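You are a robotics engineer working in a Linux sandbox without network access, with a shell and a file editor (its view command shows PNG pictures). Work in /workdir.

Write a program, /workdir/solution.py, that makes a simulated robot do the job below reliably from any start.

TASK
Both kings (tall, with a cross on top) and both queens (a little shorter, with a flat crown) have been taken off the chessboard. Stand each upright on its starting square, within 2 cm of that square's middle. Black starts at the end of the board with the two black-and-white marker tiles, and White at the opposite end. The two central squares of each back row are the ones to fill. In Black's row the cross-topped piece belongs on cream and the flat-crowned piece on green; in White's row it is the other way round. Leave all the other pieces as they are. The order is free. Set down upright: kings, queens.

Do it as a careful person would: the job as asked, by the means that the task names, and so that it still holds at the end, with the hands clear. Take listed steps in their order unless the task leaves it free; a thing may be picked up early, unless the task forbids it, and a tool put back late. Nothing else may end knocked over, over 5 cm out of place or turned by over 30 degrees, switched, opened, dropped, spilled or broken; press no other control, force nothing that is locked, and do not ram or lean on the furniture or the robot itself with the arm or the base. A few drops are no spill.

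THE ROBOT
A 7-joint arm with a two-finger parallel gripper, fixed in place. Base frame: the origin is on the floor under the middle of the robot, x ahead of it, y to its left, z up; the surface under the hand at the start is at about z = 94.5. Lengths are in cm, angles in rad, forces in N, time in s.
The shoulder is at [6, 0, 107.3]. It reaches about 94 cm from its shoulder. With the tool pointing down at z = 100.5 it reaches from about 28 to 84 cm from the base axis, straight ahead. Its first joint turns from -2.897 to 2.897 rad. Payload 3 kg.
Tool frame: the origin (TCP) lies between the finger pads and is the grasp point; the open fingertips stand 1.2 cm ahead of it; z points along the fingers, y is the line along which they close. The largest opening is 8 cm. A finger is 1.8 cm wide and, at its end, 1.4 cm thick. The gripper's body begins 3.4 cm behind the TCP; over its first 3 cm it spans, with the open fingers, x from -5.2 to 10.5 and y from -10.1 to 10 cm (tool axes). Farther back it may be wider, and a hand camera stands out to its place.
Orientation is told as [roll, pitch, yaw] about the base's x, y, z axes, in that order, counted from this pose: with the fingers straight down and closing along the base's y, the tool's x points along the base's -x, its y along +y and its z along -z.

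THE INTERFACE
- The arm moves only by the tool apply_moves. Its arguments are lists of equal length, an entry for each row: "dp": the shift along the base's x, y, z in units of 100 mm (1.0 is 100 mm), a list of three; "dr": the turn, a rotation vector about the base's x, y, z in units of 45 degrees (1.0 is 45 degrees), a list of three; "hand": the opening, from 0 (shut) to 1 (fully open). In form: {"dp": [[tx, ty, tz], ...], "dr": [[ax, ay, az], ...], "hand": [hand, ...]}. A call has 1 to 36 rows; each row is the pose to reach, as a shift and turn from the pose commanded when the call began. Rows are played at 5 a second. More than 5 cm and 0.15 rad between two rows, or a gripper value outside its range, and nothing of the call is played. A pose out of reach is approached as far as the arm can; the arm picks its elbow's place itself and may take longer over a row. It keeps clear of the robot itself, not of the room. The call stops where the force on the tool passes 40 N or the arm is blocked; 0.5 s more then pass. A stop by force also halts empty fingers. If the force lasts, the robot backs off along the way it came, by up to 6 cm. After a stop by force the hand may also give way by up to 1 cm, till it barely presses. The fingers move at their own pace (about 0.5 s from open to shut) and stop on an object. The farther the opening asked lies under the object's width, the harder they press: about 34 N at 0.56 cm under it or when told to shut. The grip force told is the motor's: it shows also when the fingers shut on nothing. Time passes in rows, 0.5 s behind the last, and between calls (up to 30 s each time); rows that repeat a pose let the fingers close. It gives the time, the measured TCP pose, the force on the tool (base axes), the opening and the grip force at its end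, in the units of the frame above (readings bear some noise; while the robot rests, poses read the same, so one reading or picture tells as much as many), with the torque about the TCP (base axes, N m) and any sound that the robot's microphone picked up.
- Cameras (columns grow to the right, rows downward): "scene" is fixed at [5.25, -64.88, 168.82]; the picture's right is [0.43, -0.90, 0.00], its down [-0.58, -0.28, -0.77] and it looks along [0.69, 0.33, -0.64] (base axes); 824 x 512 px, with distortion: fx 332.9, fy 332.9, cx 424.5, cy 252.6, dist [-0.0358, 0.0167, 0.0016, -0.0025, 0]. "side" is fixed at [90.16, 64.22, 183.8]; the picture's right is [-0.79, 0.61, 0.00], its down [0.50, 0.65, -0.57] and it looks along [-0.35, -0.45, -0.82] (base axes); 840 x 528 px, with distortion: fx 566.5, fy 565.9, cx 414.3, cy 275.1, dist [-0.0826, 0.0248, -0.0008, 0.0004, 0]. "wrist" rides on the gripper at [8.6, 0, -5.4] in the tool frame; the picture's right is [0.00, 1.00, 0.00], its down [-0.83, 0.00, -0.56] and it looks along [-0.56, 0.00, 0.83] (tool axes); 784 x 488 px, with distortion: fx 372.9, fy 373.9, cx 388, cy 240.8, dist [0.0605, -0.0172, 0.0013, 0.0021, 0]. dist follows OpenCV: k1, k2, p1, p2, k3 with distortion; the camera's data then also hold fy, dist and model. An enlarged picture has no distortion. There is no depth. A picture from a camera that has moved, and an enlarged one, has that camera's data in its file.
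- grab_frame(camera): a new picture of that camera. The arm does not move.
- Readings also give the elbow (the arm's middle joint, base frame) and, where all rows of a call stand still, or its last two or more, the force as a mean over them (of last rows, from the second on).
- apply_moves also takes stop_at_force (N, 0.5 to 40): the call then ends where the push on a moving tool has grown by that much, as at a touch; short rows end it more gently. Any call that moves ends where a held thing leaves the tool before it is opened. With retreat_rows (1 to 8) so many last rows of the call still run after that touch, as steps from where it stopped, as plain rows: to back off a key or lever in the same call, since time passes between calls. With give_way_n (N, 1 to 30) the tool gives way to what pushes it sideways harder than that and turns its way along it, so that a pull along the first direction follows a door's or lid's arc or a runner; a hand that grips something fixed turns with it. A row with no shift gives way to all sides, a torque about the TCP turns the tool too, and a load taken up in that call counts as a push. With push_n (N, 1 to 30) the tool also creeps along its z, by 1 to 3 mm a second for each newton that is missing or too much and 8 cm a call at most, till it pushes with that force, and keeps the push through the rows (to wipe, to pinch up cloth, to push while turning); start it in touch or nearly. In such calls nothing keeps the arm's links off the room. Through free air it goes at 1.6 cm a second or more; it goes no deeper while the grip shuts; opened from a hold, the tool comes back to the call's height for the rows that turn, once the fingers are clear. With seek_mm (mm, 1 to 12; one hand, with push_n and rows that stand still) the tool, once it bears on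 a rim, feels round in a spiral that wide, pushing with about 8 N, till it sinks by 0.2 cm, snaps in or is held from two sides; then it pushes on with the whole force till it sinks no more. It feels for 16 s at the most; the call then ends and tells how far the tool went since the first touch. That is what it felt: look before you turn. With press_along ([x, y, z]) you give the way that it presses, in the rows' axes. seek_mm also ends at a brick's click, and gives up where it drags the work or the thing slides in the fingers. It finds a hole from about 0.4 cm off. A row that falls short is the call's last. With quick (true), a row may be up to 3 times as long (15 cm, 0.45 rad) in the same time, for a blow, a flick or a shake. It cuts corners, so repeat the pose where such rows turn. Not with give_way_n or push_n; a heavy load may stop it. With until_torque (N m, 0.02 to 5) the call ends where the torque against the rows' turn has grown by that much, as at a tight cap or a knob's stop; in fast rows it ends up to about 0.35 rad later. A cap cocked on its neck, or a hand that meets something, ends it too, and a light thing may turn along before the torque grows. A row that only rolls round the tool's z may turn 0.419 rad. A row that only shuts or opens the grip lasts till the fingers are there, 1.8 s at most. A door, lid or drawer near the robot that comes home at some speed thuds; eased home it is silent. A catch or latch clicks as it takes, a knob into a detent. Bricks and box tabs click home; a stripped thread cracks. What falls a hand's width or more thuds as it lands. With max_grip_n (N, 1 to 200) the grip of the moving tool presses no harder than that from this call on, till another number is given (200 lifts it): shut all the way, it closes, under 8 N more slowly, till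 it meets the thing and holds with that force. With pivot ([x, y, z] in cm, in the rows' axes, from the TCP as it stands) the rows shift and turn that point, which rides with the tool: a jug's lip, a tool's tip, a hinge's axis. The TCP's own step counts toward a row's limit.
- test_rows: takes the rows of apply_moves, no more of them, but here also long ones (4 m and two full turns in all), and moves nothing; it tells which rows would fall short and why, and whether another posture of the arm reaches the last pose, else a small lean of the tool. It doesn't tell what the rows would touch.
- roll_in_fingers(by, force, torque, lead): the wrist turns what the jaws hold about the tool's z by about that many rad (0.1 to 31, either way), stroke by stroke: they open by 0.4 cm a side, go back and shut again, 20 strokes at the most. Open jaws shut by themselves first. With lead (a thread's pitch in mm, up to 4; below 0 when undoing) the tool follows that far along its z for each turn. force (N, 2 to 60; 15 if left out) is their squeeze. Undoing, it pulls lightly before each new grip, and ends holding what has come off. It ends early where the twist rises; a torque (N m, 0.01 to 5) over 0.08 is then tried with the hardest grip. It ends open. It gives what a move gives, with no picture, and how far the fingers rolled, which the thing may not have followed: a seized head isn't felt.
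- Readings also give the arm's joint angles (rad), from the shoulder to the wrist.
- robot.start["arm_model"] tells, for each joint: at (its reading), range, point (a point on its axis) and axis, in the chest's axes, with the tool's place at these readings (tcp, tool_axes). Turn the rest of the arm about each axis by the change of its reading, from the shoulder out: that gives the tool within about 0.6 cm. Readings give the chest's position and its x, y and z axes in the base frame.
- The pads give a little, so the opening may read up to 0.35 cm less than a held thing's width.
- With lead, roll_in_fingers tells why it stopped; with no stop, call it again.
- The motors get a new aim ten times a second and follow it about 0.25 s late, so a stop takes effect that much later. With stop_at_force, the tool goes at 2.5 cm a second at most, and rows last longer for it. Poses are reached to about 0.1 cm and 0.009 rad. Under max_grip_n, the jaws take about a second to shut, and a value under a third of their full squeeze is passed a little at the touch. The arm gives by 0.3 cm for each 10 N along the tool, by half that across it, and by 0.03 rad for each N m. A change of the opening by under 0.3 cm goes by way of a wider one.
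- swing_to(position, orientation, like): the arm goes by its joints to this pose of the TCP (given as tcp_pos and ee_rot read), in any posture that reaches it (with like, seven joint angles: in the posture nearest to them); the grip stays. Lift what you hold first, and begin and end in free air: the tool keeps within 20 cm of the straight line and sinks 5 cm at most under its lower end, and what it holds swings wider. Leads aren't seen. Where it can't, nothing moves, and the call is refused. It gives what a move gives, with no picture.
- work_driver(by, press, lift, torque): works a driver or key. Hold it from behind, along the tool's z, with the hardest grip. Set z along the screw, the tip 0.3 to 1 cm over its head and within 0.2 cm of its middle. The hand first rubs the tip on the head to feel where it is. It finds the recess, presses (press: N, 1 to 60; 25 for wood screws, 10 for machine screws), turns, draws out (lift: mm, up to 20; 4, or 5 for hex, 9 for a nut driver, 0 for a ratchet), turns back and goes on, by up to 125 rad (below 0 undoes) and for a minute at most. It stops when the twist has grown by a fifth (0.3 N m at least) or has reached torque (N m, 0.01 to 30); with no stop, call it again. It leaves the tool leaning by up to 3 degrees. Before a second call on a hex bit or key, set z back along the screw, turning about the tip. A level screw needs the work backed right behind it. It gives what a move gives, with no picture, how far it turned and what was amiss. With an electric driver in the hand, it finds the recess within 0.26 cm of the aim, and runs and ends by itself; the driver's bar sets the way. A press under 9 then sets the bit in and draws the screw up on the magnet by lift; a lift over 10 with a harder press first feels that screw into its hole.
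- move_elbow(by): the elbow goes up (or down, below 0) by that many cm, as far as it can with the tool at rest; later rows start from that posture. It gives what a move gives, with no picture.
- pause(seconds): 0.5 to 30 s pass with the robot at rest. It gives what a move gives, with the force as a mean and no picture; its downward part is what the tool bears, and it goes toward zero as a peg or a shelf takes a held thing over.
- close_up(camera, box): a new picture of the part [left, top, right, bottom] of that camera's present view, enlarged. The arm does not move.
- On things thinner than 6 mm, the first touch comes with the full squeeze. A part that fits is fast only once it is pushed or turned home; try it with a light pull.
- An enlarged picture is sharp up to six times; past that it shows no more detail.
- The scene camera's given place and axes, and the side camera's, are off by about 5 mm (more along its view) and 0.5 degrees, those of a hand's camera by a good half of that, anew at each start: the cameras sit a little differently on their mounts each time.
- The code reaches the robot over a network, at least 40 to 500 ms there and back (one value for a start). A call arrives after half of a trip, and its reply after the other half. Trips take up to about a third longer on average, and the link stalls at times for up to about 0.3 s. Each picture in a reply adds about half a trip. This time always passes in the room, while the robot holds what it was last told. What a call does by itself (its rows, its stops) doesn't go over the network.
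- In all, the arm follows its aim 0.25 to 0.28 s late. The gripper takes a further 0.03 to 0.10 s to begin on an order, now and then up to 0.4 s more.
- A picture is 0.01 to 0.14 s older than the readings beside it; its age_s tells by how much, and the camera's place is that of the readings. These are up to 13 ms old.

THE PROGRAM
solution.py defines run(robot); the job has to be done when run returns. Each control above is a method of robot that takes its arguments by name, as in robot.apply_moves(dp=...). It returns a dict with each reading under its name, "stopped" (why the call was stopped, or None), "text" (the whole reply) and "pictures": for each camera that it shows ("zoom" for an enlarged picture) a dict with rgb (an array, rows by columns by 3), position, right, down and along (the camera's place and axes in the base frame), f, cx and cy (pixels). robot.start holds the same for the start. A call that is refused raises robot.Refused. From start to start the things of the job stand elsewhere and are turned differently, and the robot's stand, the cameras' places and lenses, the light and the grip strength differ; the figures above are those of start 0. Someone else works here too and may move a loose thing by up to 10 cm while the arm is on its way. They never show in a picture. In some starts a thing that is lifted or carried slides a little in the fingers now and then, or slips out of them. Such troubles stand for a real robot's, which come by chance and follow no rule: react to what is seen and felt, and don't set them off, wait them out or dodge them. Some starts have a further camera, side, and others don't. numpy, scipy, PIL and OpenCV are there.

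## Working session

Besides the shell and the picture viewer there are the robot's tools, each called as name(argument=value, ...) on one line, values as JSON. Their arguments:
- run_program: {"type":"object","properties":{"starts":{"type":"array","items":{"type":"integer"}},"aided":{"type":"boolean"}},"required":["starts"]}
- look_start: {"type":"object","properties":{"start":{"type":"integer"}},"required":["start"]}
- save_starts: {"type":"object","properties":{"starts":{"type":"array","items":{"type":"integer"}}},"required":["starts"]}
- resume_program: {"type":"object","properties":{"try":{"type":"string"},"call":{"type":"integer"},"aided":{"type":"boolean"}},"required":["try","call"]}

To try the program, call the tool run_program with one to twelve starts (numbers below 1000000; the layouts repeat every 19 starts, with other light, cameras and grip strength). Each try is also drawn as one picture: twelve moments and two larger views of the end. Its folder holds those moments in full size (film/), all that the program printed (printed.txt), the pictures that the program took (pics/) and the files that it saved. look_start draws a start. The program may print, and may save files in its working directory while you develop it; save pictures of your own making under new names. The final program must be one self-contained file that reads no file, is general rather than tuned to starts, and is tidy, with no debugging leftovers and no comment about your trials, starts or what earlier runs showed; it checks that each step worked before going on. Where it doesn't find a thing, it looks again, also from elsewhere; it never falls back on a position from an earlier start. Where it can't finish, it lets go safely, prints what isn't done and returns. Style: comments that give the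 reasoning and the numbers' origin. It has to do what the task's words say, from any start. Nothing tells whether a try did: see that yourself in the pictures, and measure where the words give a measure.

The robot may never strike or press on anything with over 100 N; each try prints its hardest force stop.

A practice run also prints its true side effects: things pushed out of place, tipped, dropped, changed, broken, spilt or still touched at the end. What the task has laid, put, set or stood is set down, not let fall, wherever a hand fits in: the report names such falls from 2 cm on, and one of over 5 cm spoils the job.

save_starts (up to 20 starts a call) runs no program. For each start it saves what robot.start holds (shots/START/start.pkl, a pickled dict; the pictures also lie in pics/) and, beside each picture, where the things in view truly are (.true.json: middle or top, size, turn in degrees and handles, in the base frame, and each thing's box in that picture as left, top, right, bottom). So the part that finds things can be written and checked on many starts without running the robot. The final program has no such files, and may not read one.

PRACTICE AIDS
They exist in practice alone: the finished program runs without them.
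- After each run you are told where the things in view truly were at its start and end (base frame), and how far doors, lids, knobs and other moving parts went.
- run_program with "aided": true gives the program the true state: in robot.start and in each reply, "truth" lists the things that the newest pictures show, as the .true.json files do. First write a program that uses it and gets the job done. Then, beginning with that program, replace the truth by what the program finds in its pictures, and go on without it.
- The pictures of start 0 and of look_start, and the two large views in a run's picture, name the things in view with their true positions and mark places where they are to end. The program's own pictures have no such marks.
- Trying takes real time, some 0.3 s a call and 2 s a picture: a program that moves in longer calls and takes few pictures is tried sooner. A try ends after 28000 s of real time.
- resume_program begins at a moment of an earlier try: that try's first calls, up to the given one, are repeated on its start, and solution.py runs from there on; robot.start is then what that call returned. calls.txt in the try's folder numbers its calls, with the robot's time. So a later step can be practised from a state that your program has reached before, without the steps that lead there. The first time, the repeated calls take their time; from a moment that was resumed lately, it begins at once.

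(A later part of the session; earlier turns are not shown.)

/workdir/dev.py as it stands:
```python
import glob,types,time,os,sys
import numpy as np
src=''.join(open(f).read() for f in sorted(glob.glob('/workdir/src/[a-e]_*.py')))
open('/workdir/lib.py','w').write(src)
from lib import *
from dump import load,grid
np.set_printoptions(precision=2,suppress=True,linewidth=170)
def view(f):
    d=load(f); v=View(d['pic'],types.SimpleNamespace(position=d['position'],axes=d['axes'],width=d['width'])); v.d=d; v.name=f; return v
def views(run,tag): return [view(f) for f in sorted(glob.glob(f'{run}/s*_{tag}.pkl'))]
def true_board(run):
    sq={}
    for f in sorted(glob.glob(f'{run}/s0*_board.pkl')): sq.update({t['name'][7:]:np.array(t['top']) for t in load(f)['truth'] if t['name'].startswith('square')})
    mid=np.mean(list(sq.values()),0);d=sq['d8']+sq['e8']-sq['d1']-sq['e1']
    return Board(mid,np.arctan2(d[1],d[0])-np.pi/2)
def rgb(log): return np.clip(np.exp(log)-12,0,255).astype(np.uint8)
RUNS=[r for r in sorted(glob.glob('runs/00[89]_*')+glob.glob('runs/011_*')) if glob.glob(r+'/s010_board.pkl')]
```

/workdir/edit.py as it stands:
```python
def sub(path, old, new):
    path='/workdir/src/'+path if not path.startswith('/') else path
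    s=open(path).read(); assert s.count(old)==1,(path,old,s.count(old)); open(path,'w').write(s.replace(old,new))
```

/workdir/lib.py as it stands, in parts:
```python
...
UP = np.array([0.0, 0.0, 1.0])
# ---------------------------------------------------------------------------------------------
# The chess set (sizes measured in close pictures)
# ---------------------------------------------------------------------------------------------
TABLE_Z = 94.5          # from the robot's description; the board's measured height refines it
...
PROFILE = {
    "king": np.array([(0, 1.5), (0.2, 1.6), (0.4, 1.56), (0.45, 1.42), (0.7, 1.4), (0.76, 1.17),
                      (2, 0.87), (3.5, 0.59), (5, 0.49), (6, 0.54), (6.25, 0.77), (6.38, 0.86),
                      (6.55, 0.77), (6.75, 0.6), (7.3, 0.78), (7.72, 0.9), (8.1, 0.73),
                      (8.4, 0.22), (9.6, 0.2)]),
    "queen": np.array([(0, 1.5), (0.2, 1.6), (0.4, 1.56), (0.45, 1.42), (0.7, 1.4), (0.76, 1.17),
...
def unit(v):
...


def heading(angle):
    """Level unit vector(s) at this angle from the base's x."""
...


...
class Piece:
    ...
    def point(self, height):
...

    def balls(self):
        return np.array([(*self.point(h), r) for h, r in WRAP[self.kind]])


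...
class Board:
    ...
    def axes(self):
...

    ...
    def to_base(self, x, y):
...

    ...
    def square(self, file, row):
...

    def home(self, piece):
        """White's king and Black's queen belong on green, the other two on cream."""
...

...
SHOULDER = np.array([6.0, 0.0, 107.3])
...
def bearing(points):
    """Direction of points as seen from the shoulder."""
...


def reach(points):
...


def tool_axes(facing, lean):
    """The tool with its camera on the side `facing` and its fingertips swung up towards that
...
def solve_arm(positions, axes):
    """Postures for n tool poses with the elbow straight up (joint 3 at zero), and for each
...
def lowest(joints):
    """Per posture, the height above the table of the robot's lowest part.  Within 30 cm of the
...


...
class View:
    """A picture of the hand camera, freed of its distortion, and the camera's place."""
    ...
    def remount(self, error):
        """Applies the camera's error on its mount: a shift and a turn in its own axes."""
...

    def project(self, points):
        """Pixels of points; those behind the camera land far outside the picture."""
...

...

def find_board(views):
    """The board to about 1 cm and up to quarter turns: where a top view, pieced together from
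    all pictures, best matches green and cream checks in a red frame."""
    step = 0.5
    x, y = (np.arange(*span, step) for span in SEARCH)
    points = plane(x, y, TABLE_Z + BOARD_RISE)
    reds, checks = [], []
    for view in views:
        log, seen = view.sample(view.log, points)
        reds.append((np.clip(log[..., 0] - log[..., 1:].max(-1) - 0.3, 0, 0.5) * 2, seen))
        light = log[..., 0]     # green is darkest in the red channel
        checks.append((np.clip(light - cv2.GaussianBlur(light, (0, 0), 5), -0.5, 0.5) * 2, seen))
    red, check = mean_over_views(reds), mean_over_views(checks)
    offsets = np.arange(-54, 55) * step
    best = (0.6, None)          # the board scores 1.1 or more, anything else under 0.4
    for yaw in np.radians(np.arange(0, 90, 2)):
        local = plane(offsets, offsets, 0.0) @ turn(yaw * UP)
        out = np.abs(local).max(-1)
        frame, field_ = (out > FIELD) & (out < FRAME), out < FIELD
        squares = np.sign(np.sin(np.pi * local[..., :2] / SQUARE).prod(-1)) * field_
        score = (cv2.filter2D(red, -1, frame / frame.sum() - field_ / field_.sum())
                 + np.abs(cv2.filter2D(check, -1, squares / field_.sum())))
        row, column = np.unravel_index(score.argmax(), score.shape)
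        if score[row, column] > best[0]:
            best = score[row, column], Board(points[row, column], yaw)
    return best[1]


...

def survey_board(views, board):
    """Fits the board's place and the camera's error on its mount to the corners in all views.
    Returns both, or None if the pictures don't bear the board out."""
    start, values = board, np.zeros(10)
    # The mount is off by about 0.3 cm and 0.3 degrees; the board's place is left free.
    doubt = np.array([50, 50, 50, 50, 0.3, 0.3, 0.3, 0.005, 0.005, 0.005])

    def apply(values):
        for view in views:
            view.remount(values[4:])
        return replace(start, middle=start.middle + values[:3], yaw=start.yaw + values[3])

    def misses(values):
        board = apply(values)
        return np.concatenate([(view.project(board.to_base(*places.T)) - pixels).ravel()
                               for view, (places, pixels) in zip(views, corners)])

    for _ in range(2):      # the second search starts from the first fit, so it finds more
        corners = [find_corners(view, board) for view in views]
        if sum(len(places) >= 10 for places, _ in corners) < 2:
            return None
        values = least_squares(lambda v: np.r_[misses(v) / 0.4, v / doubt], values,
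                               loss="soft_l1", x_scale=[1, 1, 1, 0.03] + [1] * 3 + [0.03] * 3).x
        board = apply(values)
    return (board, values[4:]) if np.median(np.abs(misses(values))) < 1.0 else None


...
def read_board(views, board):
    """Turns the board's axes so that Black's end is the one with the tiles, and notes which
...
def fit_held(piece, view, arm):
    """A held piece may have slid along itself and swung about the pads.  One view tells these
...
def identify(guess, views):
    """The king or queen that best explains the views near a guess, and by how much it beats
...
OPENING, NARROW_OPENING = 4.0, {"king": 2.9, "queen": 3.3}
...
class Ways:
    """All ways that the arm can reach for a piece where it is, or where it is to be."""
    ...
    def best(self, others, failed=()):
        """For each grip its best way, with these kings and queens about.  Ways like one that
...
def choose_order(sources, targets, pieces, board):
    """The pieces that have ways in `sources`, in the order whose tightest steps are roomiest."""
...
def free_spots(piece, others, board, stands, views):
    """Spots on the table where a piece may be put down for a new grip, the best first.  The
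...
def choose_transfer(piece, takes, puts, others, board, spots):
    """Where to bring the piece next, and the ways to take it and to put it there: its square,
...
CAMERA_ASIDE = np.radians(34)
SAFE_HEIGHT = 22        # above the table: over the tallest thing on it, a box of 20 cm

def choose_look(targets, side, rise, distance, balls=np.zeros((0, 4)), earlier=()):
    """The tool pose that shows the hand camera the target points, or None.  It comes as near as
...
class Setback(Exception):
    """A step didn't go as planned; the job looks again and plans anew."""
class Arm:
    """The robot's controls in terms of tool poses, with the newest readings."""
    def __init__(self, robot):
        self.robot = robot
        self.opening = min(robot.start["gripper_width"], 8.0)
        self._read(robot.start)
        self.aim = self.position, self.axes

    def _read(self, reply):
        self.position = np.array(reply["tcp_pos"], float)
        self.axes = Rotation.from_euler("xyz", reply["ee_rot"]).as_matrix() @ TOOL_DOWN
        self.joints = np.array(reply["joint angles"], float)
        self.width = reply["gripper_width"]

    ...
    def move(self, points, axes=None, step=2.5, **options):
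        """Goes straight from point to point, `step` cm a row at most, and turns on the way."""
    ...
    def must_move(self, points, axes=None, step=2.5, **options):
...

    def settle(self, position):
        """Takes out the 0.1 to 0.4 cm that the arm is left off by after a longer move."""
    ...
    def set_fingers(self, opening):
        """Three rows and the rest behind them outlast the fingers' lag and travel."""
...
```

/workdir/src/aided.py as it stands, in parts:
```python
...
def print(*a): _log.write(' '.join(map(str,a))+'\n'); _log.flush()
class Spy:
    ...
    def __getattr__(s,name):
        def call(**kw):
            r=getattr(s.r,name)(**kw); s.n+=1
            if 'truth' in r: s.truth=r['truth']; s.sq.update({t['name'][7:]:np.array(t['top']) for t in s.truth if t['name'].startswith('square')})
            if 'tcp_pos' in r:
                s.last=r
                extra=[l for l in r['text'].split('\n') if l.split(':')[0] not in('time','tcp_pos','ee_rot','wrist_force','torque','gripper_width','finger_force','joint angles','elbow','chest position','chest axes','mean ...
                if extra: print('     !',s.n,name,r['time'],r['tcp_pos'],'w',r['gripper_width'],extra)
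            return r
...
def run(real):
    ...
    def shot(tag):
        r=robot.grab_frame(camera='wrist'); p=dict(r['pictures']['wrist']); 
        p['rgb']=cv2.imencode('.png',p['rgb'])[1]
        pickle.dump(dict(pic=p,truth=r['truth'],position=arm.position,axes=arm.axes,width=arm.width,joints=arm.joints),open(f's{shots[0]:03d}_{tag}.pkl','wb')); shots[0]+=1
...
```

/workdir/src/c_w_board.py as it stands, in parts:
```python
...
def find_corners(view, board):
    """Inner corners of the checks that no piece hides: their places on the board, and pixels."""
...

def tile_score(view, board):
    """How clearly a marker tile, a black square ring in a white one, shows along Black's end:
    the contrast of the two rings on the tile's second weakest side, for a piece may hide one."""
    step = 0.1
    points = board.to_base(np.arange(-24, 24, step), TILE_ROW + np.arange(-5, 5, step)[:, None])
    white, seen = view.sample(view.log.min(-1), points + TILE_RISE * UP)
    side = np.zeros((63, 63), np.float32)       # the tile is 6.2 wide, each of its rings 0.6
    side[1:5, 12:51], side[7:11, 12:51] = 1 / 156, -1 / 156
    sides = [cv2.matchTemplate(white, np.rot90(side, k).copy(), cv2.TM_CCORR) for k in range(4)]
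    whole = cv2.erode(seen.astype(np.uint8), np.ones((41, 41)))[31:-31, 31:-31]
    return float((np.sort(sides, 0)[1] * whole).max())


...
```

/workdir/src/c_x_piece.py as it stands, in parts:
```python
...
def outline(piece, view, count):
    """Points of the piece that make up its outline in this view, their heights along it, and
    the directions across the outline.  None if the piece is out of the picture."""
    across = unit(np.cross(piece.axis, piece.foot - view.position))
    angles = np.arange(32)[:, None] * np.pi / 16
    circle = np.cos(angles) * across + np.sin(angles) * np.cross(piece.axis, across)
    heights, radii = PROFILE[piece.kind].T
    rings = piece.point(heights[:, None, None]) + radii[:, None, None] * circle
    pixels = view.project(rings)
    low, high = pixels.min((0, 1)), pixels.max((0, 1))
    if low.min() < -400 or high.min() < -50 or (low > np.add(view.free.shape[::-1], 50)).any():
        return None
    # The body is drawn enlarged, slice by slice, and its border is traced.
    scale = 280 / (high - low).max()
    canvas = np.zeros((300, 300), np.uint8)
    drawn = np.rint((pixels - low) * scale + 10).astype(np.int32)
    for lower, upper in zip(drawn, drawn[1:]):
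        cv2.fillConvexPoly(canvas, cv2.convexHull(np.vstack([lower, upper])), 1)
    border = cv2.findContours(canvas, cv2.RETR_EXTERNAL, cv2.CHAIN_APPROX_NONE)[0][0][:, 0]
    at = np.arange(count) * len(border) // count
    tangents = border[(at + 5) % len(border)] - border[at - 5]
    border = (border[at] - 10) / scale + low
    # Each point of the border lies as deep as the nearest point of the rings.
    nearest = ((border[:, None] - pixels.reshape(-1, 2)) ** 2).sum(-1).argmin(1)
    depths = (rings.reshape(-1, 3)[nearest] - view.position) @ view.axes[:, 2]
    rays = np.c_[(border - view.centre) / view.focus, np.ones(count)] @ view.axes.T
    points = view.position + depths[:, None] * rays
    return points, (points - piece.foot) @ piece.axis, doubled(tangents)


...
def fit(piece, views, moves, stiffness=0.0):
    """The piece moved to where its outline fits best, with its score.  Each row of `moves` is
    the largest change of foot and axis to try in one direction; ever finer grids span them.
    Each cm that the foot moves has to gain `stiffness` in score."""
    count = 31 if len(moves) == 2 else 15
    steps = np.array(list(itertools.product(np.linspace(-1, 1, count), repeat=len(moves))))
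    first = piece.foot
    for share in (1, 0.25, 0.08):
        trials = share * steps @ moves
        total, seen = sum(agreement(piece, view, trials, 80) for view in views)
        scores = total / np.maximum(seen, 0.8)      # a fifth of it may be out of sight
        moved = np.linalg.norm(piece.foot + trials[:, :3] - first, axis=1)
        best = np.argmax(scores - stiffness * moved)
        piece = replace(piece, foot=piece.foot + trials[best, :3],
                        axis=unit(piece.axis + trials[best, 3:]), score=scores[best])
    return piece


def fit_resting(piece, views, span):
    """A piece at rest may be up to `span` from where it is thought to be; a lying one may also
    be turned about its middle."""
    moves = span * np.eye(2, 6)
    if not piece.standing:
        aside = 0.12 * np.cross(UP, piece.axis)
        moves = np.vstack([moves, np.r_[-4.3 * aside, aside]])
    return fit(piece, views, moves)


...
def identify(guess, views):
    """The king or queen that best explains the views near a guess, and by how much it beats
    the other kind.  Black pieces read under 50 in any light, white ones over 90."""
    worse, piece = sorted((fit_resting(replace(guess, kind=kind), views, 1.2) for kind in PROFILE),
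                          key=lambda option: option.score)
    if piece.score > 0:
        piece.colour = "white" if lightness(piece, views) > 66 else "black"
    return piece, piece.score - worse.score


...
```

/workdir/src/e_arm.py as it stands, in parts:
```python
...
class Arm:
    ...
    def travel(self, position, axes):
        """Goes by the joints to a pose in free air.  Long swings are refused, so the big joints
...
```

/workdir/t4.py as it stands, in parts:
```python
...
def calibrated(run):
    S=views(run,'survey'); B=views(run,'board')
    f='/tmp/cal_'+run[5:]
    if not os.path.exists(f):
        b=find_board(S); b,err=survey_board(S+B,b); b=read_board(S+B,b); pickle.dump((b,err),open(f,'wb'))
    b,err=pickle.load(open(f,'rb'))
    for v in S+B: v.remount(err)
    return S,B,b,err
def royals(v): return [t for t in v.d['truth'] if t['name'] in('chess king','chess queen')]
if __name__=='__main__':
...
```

```bash
cd /workdir; grep -h -E "hover|touch" runs/00[89]_*/log.txt runs/011*/log.txt | grep -o "tilt [0-9]*" | sort | uniq -c; grep -h -E "hover" runs/00[89]_*/log.txt runs/011*/log.txt | grep -v "tilt [012] " | cut -c1-200
python3 - <<'EOF'
from edit import sub
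sub('c_x_piece.py','''    """The king or queen that best explains the views near a guess, and by how much it beats
    the other kind.  Black pieces read under 50 in any light, white ones over 90."""
    worse, piece = sorted((fit_resting(replace(guess, kind=kind), views, 1.2) for kind in PROFILE),
                          key=lambda option: option.score)
''','''    """The king or queen that best explains the views near a guess.  Black pieces read under 50
    in any light, white ones over 90."""
    piece = max((fit_resting(replace(guess, kind=kind), views) for kind in PROFILE),
                key=lambda option: option.score)
''')
sub('c_x_piece.py','return piece, piece.score - worse.score','return piece')
sub('c_x_piece.py','''def fit_resting(piece, views, span):
    """A piece at rest may be up to `span` from where it is thought to be; a lying one may also
    be turned about its middle."""
    moves = span * np.eye(2, 6)''','''def fit_resting(piece, views):
    """A piece at rest is sought up to 1.2 from where it is thought to be, well short of the next
    square; a lying one may also be turned about its middle."""
    moves = 1.2 * np.eye(2, 6)''')
sub('c_w_board.py','''def tile_score(view, board):''','''def board_in_place(view, board):
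    """From above a back row ten or more corners show within 2 pixels of their places; with the
    board shifted by half a square, none do."""
    places, pixels = find_corners(view, board)
    misses = np.linalg.norm(view.project(board.to_base(*places.T)) - pixels, axis=1)
    return (misses < 7).sum() >= 4


def tile_score(view, board):''')
EOF
cat > t18.py <<'EOF'
from dev import *
from t4 import calibrated,royals
rng=np.random.default_rng(0); T=[];F=[]
for run in RUNS[:17]:
    S,B,b,err=calibrated(run)
    for v in views(run,'near'):
        v.remount(err); t=min(royals(v),key=lambda t:np.linalg.norm(np.array(t['centre'])-v.d['position']))
        p=Piece('',t['name'][6:],np.array([*t['centre'][:2],b.table_z]))
        s=fit_resting(replace(p,foot=p.foot+np.r_[rng.normal(0,.3,2),0]),[v]); T.append((s.score,np.linalg.norm(s.foot-p.foot),np.degrees(np.arccos(-v.d['axes'][2,2]))))
        away=unit((p.foot-v.position)*[1,1,0])
        for d in (-4,-2.5,2.5,4):
            g=replace(p,foot=p.foot+d*away); s=fit_resting(g,[v]); F.append((s.score,np.linalg.norm(s.foot-g.foot),d))
T=np.array(T);F=np.array(F)
print(len(T),T[np.argsort(T[:,0])][:10],T[np.argsort(-T[:,1])][:5]); G=F[F[:,1]<1.0]; print(len(F),len(G),G[np.argsort(-G[:,0])][:12])
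EOF
python3 t18.py
```

```text
     92 tilt 0
     11 tilt 1
      3 tilt 2
      1 tilt 3
      2 tilt 6
   hover 35 52.4 [ 49.36  15.21 117.05] err [-0.03 -0.    0.  ] q3 0.021 w 2.06 queen [49.3, 14.8, 112.6] tilt 6 rel [-0.  -0.4  4.5]
67 [[0.56 0.08 9.91]
 [0.61 0.33 0.11]
 [0.62 0.26 0.11]
 [0.66 0.05 0.  ]
 [0.67 0.17 0.16]
 [0.68 0.15 0.11]
 [0.7  0.23 0.11]
 [0.7  0.28 0.11]
 [0.7  0.27 0.21]
 [0.71 0.16 0.23]] [[0.61 0.33 0.11]
 [0.76 0.3   nan]
 [0.7  0.28 0.11]
 [0.7  0.27 0.21]
 [0.77 0.27 0.23]]
268 111 [[ 0.32  0.34 -2.5 ]
 [ 0.3   0.48  2.5 ]
 [ 0.28  0.26  2.5 ]
 [ 0.26  0.4  -4.  ]
 [ 0.26  0.32 -4.  ]
 [ 0.26  0.79 -2.5 ]
 [ 0.25  0.37 -4.  ]
 [ 0.25  0.86 -4.  ]
 [ 0.25  0.65 -2.5 ]
 [ 0.24  0.8  -2.5 ]
 [ 0.24  0.46 -2.5 ]
 [ 0.24  0.57 -4.  ]]/workdir/t18.py:9: RuntimeWarning: invalid value encountered in arccos
  s=fit_resting(replace(p,foot=p.foot+np.r_[rng.normal(0,.3,2),0]),[v]); T.append((s.score,np.linalg.norm(s.foot-p.foot),np.degrees(np.arccos(-v.d['axes'][2,2]))))
```

```bash
cd /workdir; cat > src/f_job.py <<'EOF'


# ---------------------------------------------------------------------------------------------
# The job
# ---------------------------------------------------------------------------------------------
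ROYALS = [f"{colour} {kind}" for colour in ("white", "black") for kind in PROFILE]
ROUNDS = 24             # a job without setbacks takes five to eight
NEAR_ENOUGH = 1.2       # from a square's middle: 2 are allowed, and pictures tell it to 0.5
# Rings of survey poses: reach, height, the camera's side (degrees from the outer side) and lean.
# The camera looks past the fingers, so two rings look outward and the last one inward.
SURVEY_RINGS = [(36, 134, 180, 0), (64, 130, 180, -5), (56, 130, 0, 0)]
# Each survey is turned by some degrees, so that it sees apart what the others had in a line.
SURVEY_TURNS = (0, 18, -18, 9, -9, 27, -27)


class Job:
    def __init__(self, robot):
        self.robot, self.arm = robot, Arm(robot)
        self.mount = np.zeros(6)    # the hand camera's error on its mount
        self.board, self.board_sure = None, False
        self.surveys, self.survey_views = 0, []
        self.pieces = {}            # by name: the pieces, as they were last seen
        self.lost = {}              # by name: those that were no longer there
        self.stands = []            # where pieces were found standing on the table
        self.targets = {}           # by name: the ways to the pieces' squares
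        self.failed = []            # ways that ended in a setback
        self.way = None             # the way that the hand has gone down, if any
        self.held = None            # the held piece, in the tool's axes
        self.origin = None          # where its foot was, and the way there

    def missing(self):
        return [name for name in ROYALS if name not in self.pieces]

    def at_home(self, piece):
        return piece.standing and np.linalg.norm(piece.foot - self.board.home(piece)) < NEAR_ENOUGH

    def note(self, piece):
        self.pieces[piece.name] = piece
        self.lost.pop(piece.name, None)

    # ----- Looking ---------------------------------------------------------------------------
    def picture(self):
        view = View(self.robot.grab_frame(camera="wrist")["pictures"]["wrist"], self.arm)
        view.remount(self.mount)
        return view

    def look(self, *wish):
        """A list with the view that comes nearest to the wish; empty if there is no such pose."""
        pose = choose_look(*wish)
        if pose is None:
            return []
        self.arm.travel(*pose)
        return [self.picture()]

    def look_at(self, piece, earlier):
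        """A further view.  A standing piece shows its outline from the side, a lying one from
        above."""
        others = [p for p in self.pieces.values() if not piece.overlaps(p)]
        balls = np.vstack([self.board.balls()] + [p.balls() for p in others])
        targets = piece.point(np.array([[1.0], [3.5], [6.0], [8.0]]))
        return self.look(targets, 70 * len(earlier), 48 if piece.standing else 70, 31, balls, earlier)

    def survey(self):
        """Views of all the table within reach, from high above."""
        arm, views = self.arm, []
        turned = SURVEY_TURNS[self.surveys % len(SURVEY_TURNS)]
        angles = np.radians(np.array([-54, -18, 18, 54]) + turned)
        self.surveys += 1
        for radius, height, side, lean in SURVEY_RINGS:
            for angle in angles if bearing(arm.position) < 0 else angles[::-1]:
                position = np.r_[(SHOULDER + radius * heading(angle))[:2], height]
                arm.travel(position, tool_axes(angle + np.radians(side), np.radians(lean)))
                views.append(self.picture())
        self.survey_views = views
        return list(views)

    def find_board(self):
        """Measures the board and returns the views taken for that."""
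        views = self.survey()
        board = locate_board(views)
        if board is None:
            raise Setback("the board isn't in sight")
        # Three close views from different sides, so that each bare square shows in one of them.
        for side, rise, distance in ((0, 62, 36), (-90, 75, 34), (180, 95, 34)):
            views += self.look([board.middle], side, rise, distance)
        fitted = measure_board(views, board)
        board = fitted and read_board(views, fitted[0])
        if board is None:
            raise Setback("the board's squares or marker tiles couldn't be made out")
        for piece in list(self.pieces.values()):
            if self.at_home(piece):     # if the board has been moved, what stood on it went along
                self.note(replace(piece, foot=board.home(piece)))
        self.board, self.board_sure, self.mount, self.targets = board, True, fitted[1], {}
        return views

    def examine(self, guess):
        """Looks at a guess from two sides and notes the piece, if it is one.  Real pieces score
        0.57 or more; seams and grooves stay under 0.45 upright and under 0.58 lying."""
        views = self.look_at(guess, [])
        if not views or (piece := identify(guess, views)).score < 0.35:
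            return
        views += self.look_at(piece, views)
        piece = identify(piece, views)
        twin = replace(piece, kind="king" if piece.kind == "queen" else "queen")
        if not piece.standing and twin.name in self.lost and piece.name not in self.lost:
            piece = fit_resting(twin, views)    # lying, the two kinds look much alike
        rival = self.pieces.get(piece.name)
        if piece.score > max(0.5 if piece.standing else 0.58, rival.score if rival else 0):
            self.note(piece)
            if piece.standing:
                self.stands.append(piece.foot)

    def search(self, views):
        """Examines what the views suggest while pieces are missing, standing ones first."""
        for scan in (scan_standing, scan_lying):
            if not views or not self.missing():
                return
            for guess in scan(views, self.board):
                if self.missing() and not any(guess.overlaps(p) for p in self.pieces.values()):
                    self.examine(guess)

    def find_pieces(self, views):
        """A lost piece is sought round its last place first, then all over the table."""
        for piece, side in itertools.product(list(self.lost.values()), (0, 120, 240)):
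            views += self.look([piece.foot], side, 62, 40)
        self.search(views)
        for _ in range(2):
            if self.missing() and self.surveys < len(SURVEY_TURNS):
                self.search(self.survey())

    def confirm(self, piece):
        """Checks that the piece is where it is thought to be, and notes where exactly.  A bare
        square among other pieces may score 0.47 in one view, but not 0.42 in several."""
        views = []
        for needed in (0.52, 0.42, 0.42):
            views += self.look_at(piece, views)
            if views and (seen := fit_resting(piece, views)).score > needed:
                self.note(seen)
                return True
        self.pieces.pop(piece.name)
        self.lost[piece.name] = piece
        return False

    # ----- Handling --------------------------------------------------------------------------
    def take(self, piece, way):
        """Takes the piece and lifts it to carrying height."""
        arm = self.arm
        arm.travel(way.path[0], way.axes)
        self.way, arm.opening = way, way.opening
        arm.must_move(way.path[1:2], way.axes)
        # Someone may have moved it meanwhile.  From here it scores 0.56 or more, its empty place
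        # 0.32 at the most, and it is located to 0.3 cm.
        seen = fit_resting(piece, [self.picture()])
        shift = (seen.point(way.grip[0]) - piece.point(way.grip[0])) * [1, 1, 0]
        if seen.score < 0.42 or np.linalg.norm(shift) > 1.0:
            raise Setback(f"the {piece.name} isn't where it was seen")
        self.way = way = replace(way, path=way.path + shift)
        touched = arm.move(way.path[1:], step=1.0, stop_at_force=4)
        if np.linalg.norm(arm.position - way.path[3]) > 0.7:
            raise Setback(f"the hand didn't get to the {piece.name} ({touched})")
        arm.settle(arm.position + 0.2 * UP if touched else way.path[3])
        arm.set_fingers(0)
        if not arm.holding:
            raise Setback(f"the fingers missed the {piece.name}")
        # The fingers bring the piece to the middle between them.
        self.held = replace(seen, foot=(seen.foot - arm.position) @ arm.axes * [1, 0, 1],
                            axis=unit(seen.axis @ arm.axes * [1, 0, 1]))
        self.origin = seen.foot, way
        self.rise()
        if not arm.holding:
            raise Setback(f"the {piece.name} slipped out")

    def put(self, target, way):
        """Sets the held piece down with its foot at the target, and leaves it."""
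        arm = self.arm
        arm.travel(way.path[0], way.axes)
        if not arm.holding:
            raise Setback(f"the {self.held.name} slipped out")
        view = self.picture()
        if self.board_sure and self.board.distance(target) < 0 and not board_in_place(view, self.board):
            self.board_sure = False
            raise Setback("the board isn't where it was seen")
        held = replace(self.held, foot=arm.position + arm.axes @ self.held.foot,
                       axis=arm.axes @ self.held.axis)
        seen = fit_held(held, view, arm)
        end = target - way.axes @ self.held.foot
        # If the piece hangs askew, its foot and the fingers share the error, since both have to
        # pass between the neighbours.  How far it has slid down is left to the touch.
        if seen.score > 0.45:
            end -= (seen.foot - held.foot) * [0.5, 0.5, 0]
        self.way = way = replace(way, path=way.path + end - way.path[3])
        arm.settle(way.path[0])
        # A piece can slide by 2.8 at the most and still be held.  From that height on the hand
        # goes at 1 cm/s, so that it presses with under 10 N when the stop comes 0.25 s late.
        arm.must_move([way.path[1], end + 2.8 * UP], way.axes, step=1.5, stop_at_force=4)
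        touched = arm.move([way.path[2], end - 1.2 * UP], step=0.2, stop_at_force=3)
        if not arm.holding or not touched:
            raise Setback(f"the {held.name} didn't come to stand")
        self.release()

    def release(self):
        self.arm.set_fingers(self.way.opening)
        self.held = None
        self.rise()

    def rise(self):
        """Leaves by the way that the hand came, up to carrying height."""
        path = self.way.path[::-1]
        above = path[path[:, 2] > self.arm.position[2] + 0.5]
        if len(above):
            self.arm.must_move(above, step=1.5)
        self.way = None

    def recover(self):
        """After a setback: puts back what is held and brings the hand up into free air."""
        if self.held and self.arm.holding:
            if self.way:
                self.rise()
            self.put(*self.origin)
        elif self.way:
            self.release()
        self.held = None

    def let_go(self):
        """The last resort: lowers what is held where it is till it touches, and leaves it."""
        arm, top = self.arm, self.arm.position
        arm.move([np.r_[top[:2], TABLE_Z]], step=0.3, stop_at_force=3)
        arm.set_fingers(OPENING)
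        arm.move([top + 6 * UP])

    # ----- The whole -------------------------------------------------------------------------
    def plan(self):
        """The next piece, where it goes, and the ways to take it and to put it there; or None."""
        board = self.board
        # A lost piece may still be there unseen, so its place is kept clear of too.
        pieces = [*self.pieces.values(), *self.lost.values()]
        sources = {p: Ways(p, board) for p in self.pieces.values() if not self.at_home(p)}
        for piece in sources:
            if piece.name not in self.targets:
                self.targets[piece.name] = Ways(replace(piece, foot=board.home(piece), axis=UP), board)
        targets = {p: self.targets[p.name] for p in sources}
        for piece in choose_order(sources, targets, pieces, board):
            others = [p for p in pieces if p is not piece]
            takes, puts = (ways[piece].best(others, self.failed) for ways in (sources, targets))
            spots = free_spots(piece, others, board, self.stands, self.survey_views)
            plan = choose_transfer(piece, takes, puts, others, board, spots)
            if plan:
                return piece, *plan
        return None

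    def step(self):
        """Looks, and moves one piece.  Returns whether another round is called for."""
        views = [] if self.board_sure else self.find_board()
        for piece in list(self.pieces.values()):
            if not self.at_home(piece):
                self.confirm(piece)
        self.find_pieces(views)
        plan = self.plan()
        if plan is None:
            # The last look: a piece may have been disturbed after it was set down.
            placed = [p for p in self.pieces.values() if self.at_home(p)]
            return not all([self.confirm(p) and self.at_home(self.pieces[p.name]) for p in placed])
        piece, target, take, put = plan
        way = take
        try:
            self.take(piece, way)
            way = put
            self.put(target, way)
        except Setback:
            self.failed.append(way)
            raise
        self.note(piece := replace(piece, foot=target, axis=UP))
        if self.at_home(piece):
            self.confirm(piece)
        return True

    def work(self):
        arm = self.arm
        # 130 is well above all things; the first swing begins from there.
        arm.move([np.r_[arm.position[:2], max(arm.position[2], 130)]], step=4)
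        for round_ in range(ROUNDS + 1):
            try:
                self.recover()
                if round_ == ROUNDS or not self.step():
                    break
            except Setback as setback:
                print(f"Setback: {setback}.")
        if arm.holding:
            self.let_go()
        for name in ROYALS:
            if name not in self.pieces:
                print(f"Not done: the {name} wasn't found.")
            elif not self.at_home(self.pieces[name]):
                print(f"Not done: the {name} isn't on its square.")


def run(robot):
    Job(robot).work()
EOF
python3 - <<'EOF'
from edit import sub
sub('a_head.py','''    def balls(self):
        return np.array([(*self.point(h), r)''','''    def overlaps(self, other):
        """Whether both are one and the same: two middles can't be nearer than a foot is wide."""
        return np.linalg.norm((self.point(4) - other.point(4))[:2]) < 2.5

    def balls(self):
        return np.array([(*self.point(h), r)''')
sub('c_w_board.py','def find_board(views):','def locate_board(views):')
sub('c_w_board.py','def survey_board(views, board):','def measure_board(views, board):')
sub('d_plan.py','SAFE_HEIGHT = 22        # above the table: over the tallest thing on it, a box of 20 cm','SAFE_HEIGHT = 22        # above the table: well over the tallest thing on it, a box of 16 cm')
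sub('/workdir/t4.py','b=find_board(S); b,err=survey_board(S+B,b)','b=locate_board(S); b,err=measure_board(S+B,b)')
sub('/workdir/dev.py','[a-e]_','[a-f]_')
EOF
mv src/aided.py bak/aided.py
cat > src/spy.py <<'EOF'


# ======== development harness (not part of the final program) ========
import pickle, time, builtins
_log=open('log.txt','w')
def log(*a): _log.write(' '.join(map(str,a))+'\n'); _log.flush()
def print(*a): log('PRINT',*a); builtins.print(*a)
def r1(x): return np.round(np.asarray(x,float),1).tolist()
KEYS=('time','tcp_pos','ee_rot','wrist_force','torque','gripper_width','finger_force','joint angles','elbow','chest position','chest axes','mean force',"joints allow a turn about the tool's z of")
class Spy:
    def __init__(s,robot): s.r=robot; s.start=robot.start; s.Refused=robot.Refused; s.truth=robot.start.get('truth',[]); s.last=robot.start; s.n=0; s.prev=None; s.pic=None
    def royals(s): return [t for t in s.truth if t['name'] in('chess king','chess queen')]
    def __getattr__(s,name):
        def call(**kw):
            r=getattr(s.r,name)(**kw); s.n+=1
            if 'truth' in r: s.truth=r['truth']
            if name=='grab_frame': s.pic=r['pictures']['wrist']
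            if 'tcp_pos' in r:
                s.last=r
                extra=[l for l in r['text'].split('\n') if l.split(':')[0] not in KEYS]
                if extra: log('     !',s.n,name,r['time'],r['tcp_pos'],'w',r['gripper_width'],extra)
            R=s.royals()
            if len(R)==4:
                if s.prev:
                    for a,b in zip(s.prev,R):
                        d=np.subtract(b['centre'],a['centre'])
                        near=min(np.linalg.norm(np.subtract(b['centre'],s.last['tcp_pos'])),np.linalg.norm(np.subtract(a['centre'],s.tcp)))
                        if np.linalg.norm(d)>0.5 and (near>6 or b['tilt']>20): log('   MOVED',s.n,name,s.last['time'],b['name'],a['centre'],'->',b['centre'],'tilt',b['tilt'],'tcp',s.tcp,s.last['tcp_pos'])
                s.prev=R; s.tcp=s.last['tcp_pos']
            return r
        return call
class DevJob(Job):
    shots=0; tag='x'
    def true(s,point):
        R=s.robot.royals()
        if not R: return ''
        t=min(R,key=lambda t:np.linalg.norm(np.array(t['centre'])-point))
        return f"[true {t['name'][6:]} d={r1(np.array(t['centre'])-point)} tilt {t['tilt']}]"
    def desc(s,p): return f"{p.name} {r1(p.foot)} {'' if p.standing else 'lying '+str(r1(p.axis))} s={p.score:.2f} "+s.true(p.point(4.85 if p.kind=='king' else 4.3))
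    def at(s): return f"#{s.robot.n} t={s.robot.last['time']}"
    def picture(s):
        v=super().picture(); p=dict(s.robot.pic); p['rgb']=cv2.imencode('.jpg',p['rgb'],[cv2.IMWRITE_JPEG_QUALITY,97])[1]; a=s.arm
        pickle.dump(dict(pic=p,truth=s.robot.truth,position=a.position,axes=a.axes,width=a.width,joints=a.joints,mount=s.mount,board=s.board and vars(s.board)),open(f's{s.shots:03d}_{s.tag}.pkl','wb')); s.shots+=1
        return v
    def survey(s): s.tag='survey'; log('survey',s.at()); r=super().survey(); s.tag='board'; return r
    def find_board(s):
        r=super().find_board(); log('board',r1(s.board.middle),r1(np.degrees(s.board.yaw)),len(s.board.empty),s.at()); return r
    def find_pieces(s,v): s.tag='local'; return super().find_pieces(v)
    def examine(s,g):
        s.tag='examine'; old=dict(s.pieces); n=s.shots; super().examine(g)
        log(f'  examine s{n}',r1(g.foot),'' if g.standing else 'lying',f'{g.score:.2f} ->',*[s.desc(p) for k,p in s.pieces.items() if old.get(k) is not p])
    def confirm(s,p):
        s.tag='confirm'; n=s.shots; ok=super().confirm(p)
        log(f'  confirm s{n} x{s.shots-n}',s.desc(s.pieces[p.name]) if ok else 'LOST '+s.desc(p)); return ok
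    def plan(s):
        t=time.process_time(); r=super().plan()
        if r: log('PLAN',r[0].name,r1(reach(r[0].foot)),'->',r1(r[1]),r1(reach(r[1])),r1(r[2].grip),r1([r[2].worth,r[3].worth]),f'{time.process_time()-t:.1f}s',s.at())
        else: log('PLAN none',s.at())
        return r
    def take(s,p,w):
        s.tag='near'; super().take(p,w); log('  taken w',s.arm.width,s.true(s.arm.position+s.arm.axes@(s.held.point(4.85 if p.kind=='king' else 4.3))),s.at())
    def put(s,t,w): s.tag='hover'; super().put(t,w); log('  put',s.true(t+4.5*UP),s.at())
    def release(s):
        log('  release at',r1(s.arm.position-s.way.path[3]),'w',s.arm.width,'F',s.robot.last['wrist_force'],s.true(s.arm.position-2.5*UP)); super().release()
def run(robot):
    job=DevJob(Spy(robot)); job.work(); log('END',job.at(),job.shots)
EOF
cat > build.sh <<'EOF'
#!/bin/bash
cd /workdir
if [ "$1" = final ]; then cat src/[a-f]_*.py > solution.py; else cat src/[a-f]_*.py src/spy.py $2 > solution.py; fi
python3 -c "import ast;ast.parse(open('solution.py').read())" && wc -l solution.py
EOF
chmod +x build.sh; ./build.sh dev
cat > t19.py <<'EOF'
from dev import *
import lib
# survey poses reachable? travel clearances?
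for turned in SURVEY_TURNS:
    P=[];A=[]
    for radius,height,side,lean in SURVEY_RINGS:
        for a in np.radians(np.array([-54,-18,18,54])+turned):
            P.append(np.r_[(SHOULDER+radius*heading(a))[:2],height]);A.append(tool_axes(a+np.radians(side),np.radians(lean)))
    q,ok=solve_arm(np.array(P),np.array(A)); print(turned,ok.all(),lowest(q).min(), q[[0,4,8]])
EOF
python3 t19.py | head -12
```

```text
1342 solution.pyTraceback (most recent call last):
  File "<stdin>", line 2, in <module>
  File "/workdir/edit.py", line 3, in sub
    s=open(path).read(); assert s.count(old)==1,(path,old,s.count(old)); open(path,'w').write(s.replace(old,new))
                                ^^^^^^^^^^^^^^^
AssertionError: ('/workdir/src/a_head.py', '    def balls(self):\n        return np.array([(*self.point(h), r)', 0)
Traceback (most recent call last):
  File "/workdir/t19.py", line 4, in <module>
    for turned in SURVEY_TURNS:
                  ^^^^^^^^^^^^
NameError: name 'SURVEY_TURNS' is not defined
```

```bash
cd /workdir; python3 - <<'EOF'
from edit import sub
sub('b_geom.py','''    def balls(self):
        return np.array([(*self.point(h), r)''','''    def overlaps(self, other):
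        """Whether both are one and the same: two middles can't be nearer than a foot is wide."""
        return np.linalg.norm((self.point(4) - other.point(4))[:2]) < 2.5

    def balls(self):
        return np.array([(*self.point(h), r)''')
sub('c_w_board.py','def find_board(views):','def locate_board(views):')
sub('c_w_board.py','def survey_board(views, board):','def measure_board(views, board):')
sub('d_plan.py','SAFE_HEIGHT = 22        # above the table: over the tallest thing on it, a box of 20 cm','SAFE_HEIGHT = 22        # above the table: well over the tallest thing on it, a box of 16 cm')
sub('/workdir/t4.py','b=find_board(S); b,err=survey_board(S+B,b)','b=locate_board(S); b,err=measure_board(S+B,b)')
sub('/workdir/dev.py','[a-e]_','[a-f]_')
EOF
./build.sh dev; python3 t19.py | head -12
```

```text
1346 solution.py
0 True 34.226109637041276 [[-0.94 -0.53  0.    1.89  0.    1.78  0.  ]
 [-0.94  0.29  0.    1.11  0.    1.65  0.  ]
 [-0.94  0.05  0.    1.41  0.    1.68 -3.14]]
18 True 34.226109637041276 [[-0.63 -0.53  0.    1.89  0.    1.78  0.  ]
 [-0.63  0.29  0.    1.11  0.    1.65  0.  ]
 [-0.63  0.05  0.    1.41  0.    1.68 -3.14]]
-18 True 34.226109637041276 [[-1.26 -0.53  0.    1.89  0.    1.78  0.  ]
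 [-1.26  0.29  0.    1.11  0.    1.65  0.  ]
 [-1.26  0.05  0.    1.41  0.    1.68 -3.14]]
9 True 34.226109637041276 [[-0.79 -0.53  0.    1.89  0.    1.78  0.  ]
 [-0.79  0.29  0.    1.11  0.    1.65  0.  ]
 [-0.79  0.05  0.    1.41  0.    1.68 -3.14]]
```

run_program(starts=[7,13], aided=true)

```text
start 7: the program ran to its end; ended at 342 s after 182 calls; force stops 0; side effects: none; picture: runs/012_start7/film.png
truly, at the start (base frame, cm): chess king middle [97.0, -2.3, 99.3], turned -60.0 degrees; square e8 top [54.5, 52.8, 98.1], turned 1.0 degrees; chess queen middle [74.0, 10.0, 98.8], turned 0.0 degrees; square d8 top [50.6, 52.7, 98.1], turned 1.0 degrees; chess king middle [41.4, 1.8, 99.3], turned -99.0 degrees; square e1 top [55.0, 25.3, 98.1], turned 1.0 degrees; chess queen middle [28.0, 12.3, 98.8], turned -106.0 degrees; square d1 top [51.1, 25.2, 98.1], turned 1.0 degrees; chess rook middle [39.3, 25.0, 101.7], turned -118.0 degrees; chess knight middle [43.0, 25.2, 101.9], turned 150.0 degrees; chess pawn middle [39.2, 29.1, 101.1], turned -74.0 degrees; chess pawn middle [43.3, 29.0, 101.1], turned -176.0 degrees; chess bishop middle [47.3, 25.2, 102.0], turned -179.0 degrees; chess pawn middle [47.1, 29.1, 101.1], turned -2.0 degrees; chess pawn middle [51.0, 37.1, 101.1], turned -26.0 degrees; chess pawn middle [46.9, 41.0, 101.1], turned -27.0 degrees
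truly, at the end (base frame, cm): chess king middle [55.0, 52.6, 102.9], turned 2.0 degrees; square e8 top [54.5, 52.8, 98.1], turned 1.0 degrees; chess queen middle [51.0, 52.7, 102.4], turned 117.0 degrees; square d8 top [50.6, 52.7, 98.1], turned 1.0 degrees; chess king middle [55.0, 25.0, 102.9], turned -135.0 degrees; square e1 top [55.0, 25.3, 98.1], turned 1.0 degrees; chess queen middle [51.5, 25.2, 102.4], turned 58.0 degrees; square d1 top [51.1, 25.2, 98.1], turned 1.0 degrees; chess pawn middle [46.9, 41.0, 101.1], turned -27.0 degrees; chess pawn middle [50.8, 44.9, 101.1], turned -158.0 degrees; chess knight middle [43.0, 52.4, 101.9], turned -50.0 degrees; chess bishop middle [46.7, 52.7, 102.0], turned -37.0 degrees; chess pawn middle [43.1, 48.6, 101.1], turned -156.0 degrees; chess pawn middle [51.0, 37.1, 101.1], turned -26.0 degrees; chess pawn middle [54.5, 48.7, 101.1], turned -87.0 degrees; chess pawn middle [38.9, 48.5, 101.1], turned -16.0 degrees
truly, parts that move: top drawer slides from 0 (shut) to 300 (open) mm: 0 at the start, 0 to 0 on the way, 0 at the end; clock lever turns from -4 (shut) to 4 (open) degrees: -3.5 at the start, -3.5 to -3.5 on the way, -3.5 at the end; clock start key slides from 0 (shut) to 2 (open) mm: -0 at the start, -0 to -0 on the way, -0 at the end; clock reset key slides from 0 (shut) to 2 (open) mm: -0 at the start, -0 to -0 on the way, -0 at the end

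start 13: the program ran to its end; ended at 322 s after 161 calls; force stops 0; side effects: none; picture: runs/012_start13/film.png
truly, at the start (base frame, cm): chess king middle [98.1, -5.5, 99.3], turned 155.0 degrees; square e8 top [75.5, 52.8, 98.1], turned 1.0 degrees; chess queen middle [54.4, -0.1, 98.8], turned 91.0 degrees; square d8 top [71.6, 52.7, 98.1], turned 1.0 degrees; chess king middle [74.6, 2.2, 99.3], turned 126.0 degrees; square e1 top [76.0, 25.3, 98.1], turned 1.0 degrees; chess queen middle [51.1, 6.4, 98.8], turned 0.0 degrees; square d1 top [72.1, 25.2, 98.1], turned 1.0 degrees; chess rook middle [60.3, 25.0, 101.7], turned -118.0 degrees; chess knight middle [64.0, 25.2, 101.9], turned 150.0 degrees; chess pawn middle [60.2, 29.1, 101.1], turned -74.0 degrees; chess bishop middle [68.3, 25.2, 102.0], turned -179.0 degrees; chess pawn middle [64.3, 29.0, 101.1], turned -176.0 degrees
truly, at the end (base frame, cm): chess king middle [75.6, 52.9, 102.9], turned -133.0 degrees; square e8 top [75.5, 52.8, 98.1], turned 1.0 degrees; chess queen middle [71.6, 52.8, 102.4], turned 170.0 degrees; square d8 top [71.6, 52.7, 98.1], turned 1.0 degrees; chess king middle [76.1, 25.4, 102.9], turned -96.0 degrees; square e1 top [76.0, 25.3, 98.1], turned 1.0 degrees; chess queen middle [72.3, 25.2, 102.4], turned 102.0 degrees; square d1 top [72.1, 25.2, 98.1], turned 1.0 degrees; chess knight middle [64.0, 25.2, 101.9], turned 150.0 degrees; chess bishop middle [68.3, 25.2, 102.0], turned -179.0 degrees; chess rook middle [60.3, 25.0, 101.7], turned -118.0 degrees; chess pawn middle [68.1, 29.1, 101.1], turned -2.0 degrees; chess pawn middle [64.3, 29.0, 101.1], turned -176.0 degrees; chess pawn middle [60.2, 29.1, 101.1], turned -74.0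 degrees; chess bishop middle [79.9, 25.4, 102.0], turned 81.0 degrees; chess pawn middle [80.0, 29.3, 101.1], turned -169.0 degrees
truly, parts that move: top drawer slides from 0 (shut) to 300 (open) mm: 0 at the start, 0 to 0 on the way, 0 at the end; clock start key slides from 0 (shut) to 2 (open) mm: -0 at the start, -0 to -0 on the way, -0 at the end; clock lever turns from -4 (shut) to 4 (open) degrees: -3.5 at the start, -3.5 to -3.5 on the way, -3.5 at the end; clock reset key slides from 0 (shut) to 2 (open) mm: -0 at the start, -0 to -0 on the way, -0 at the end
```

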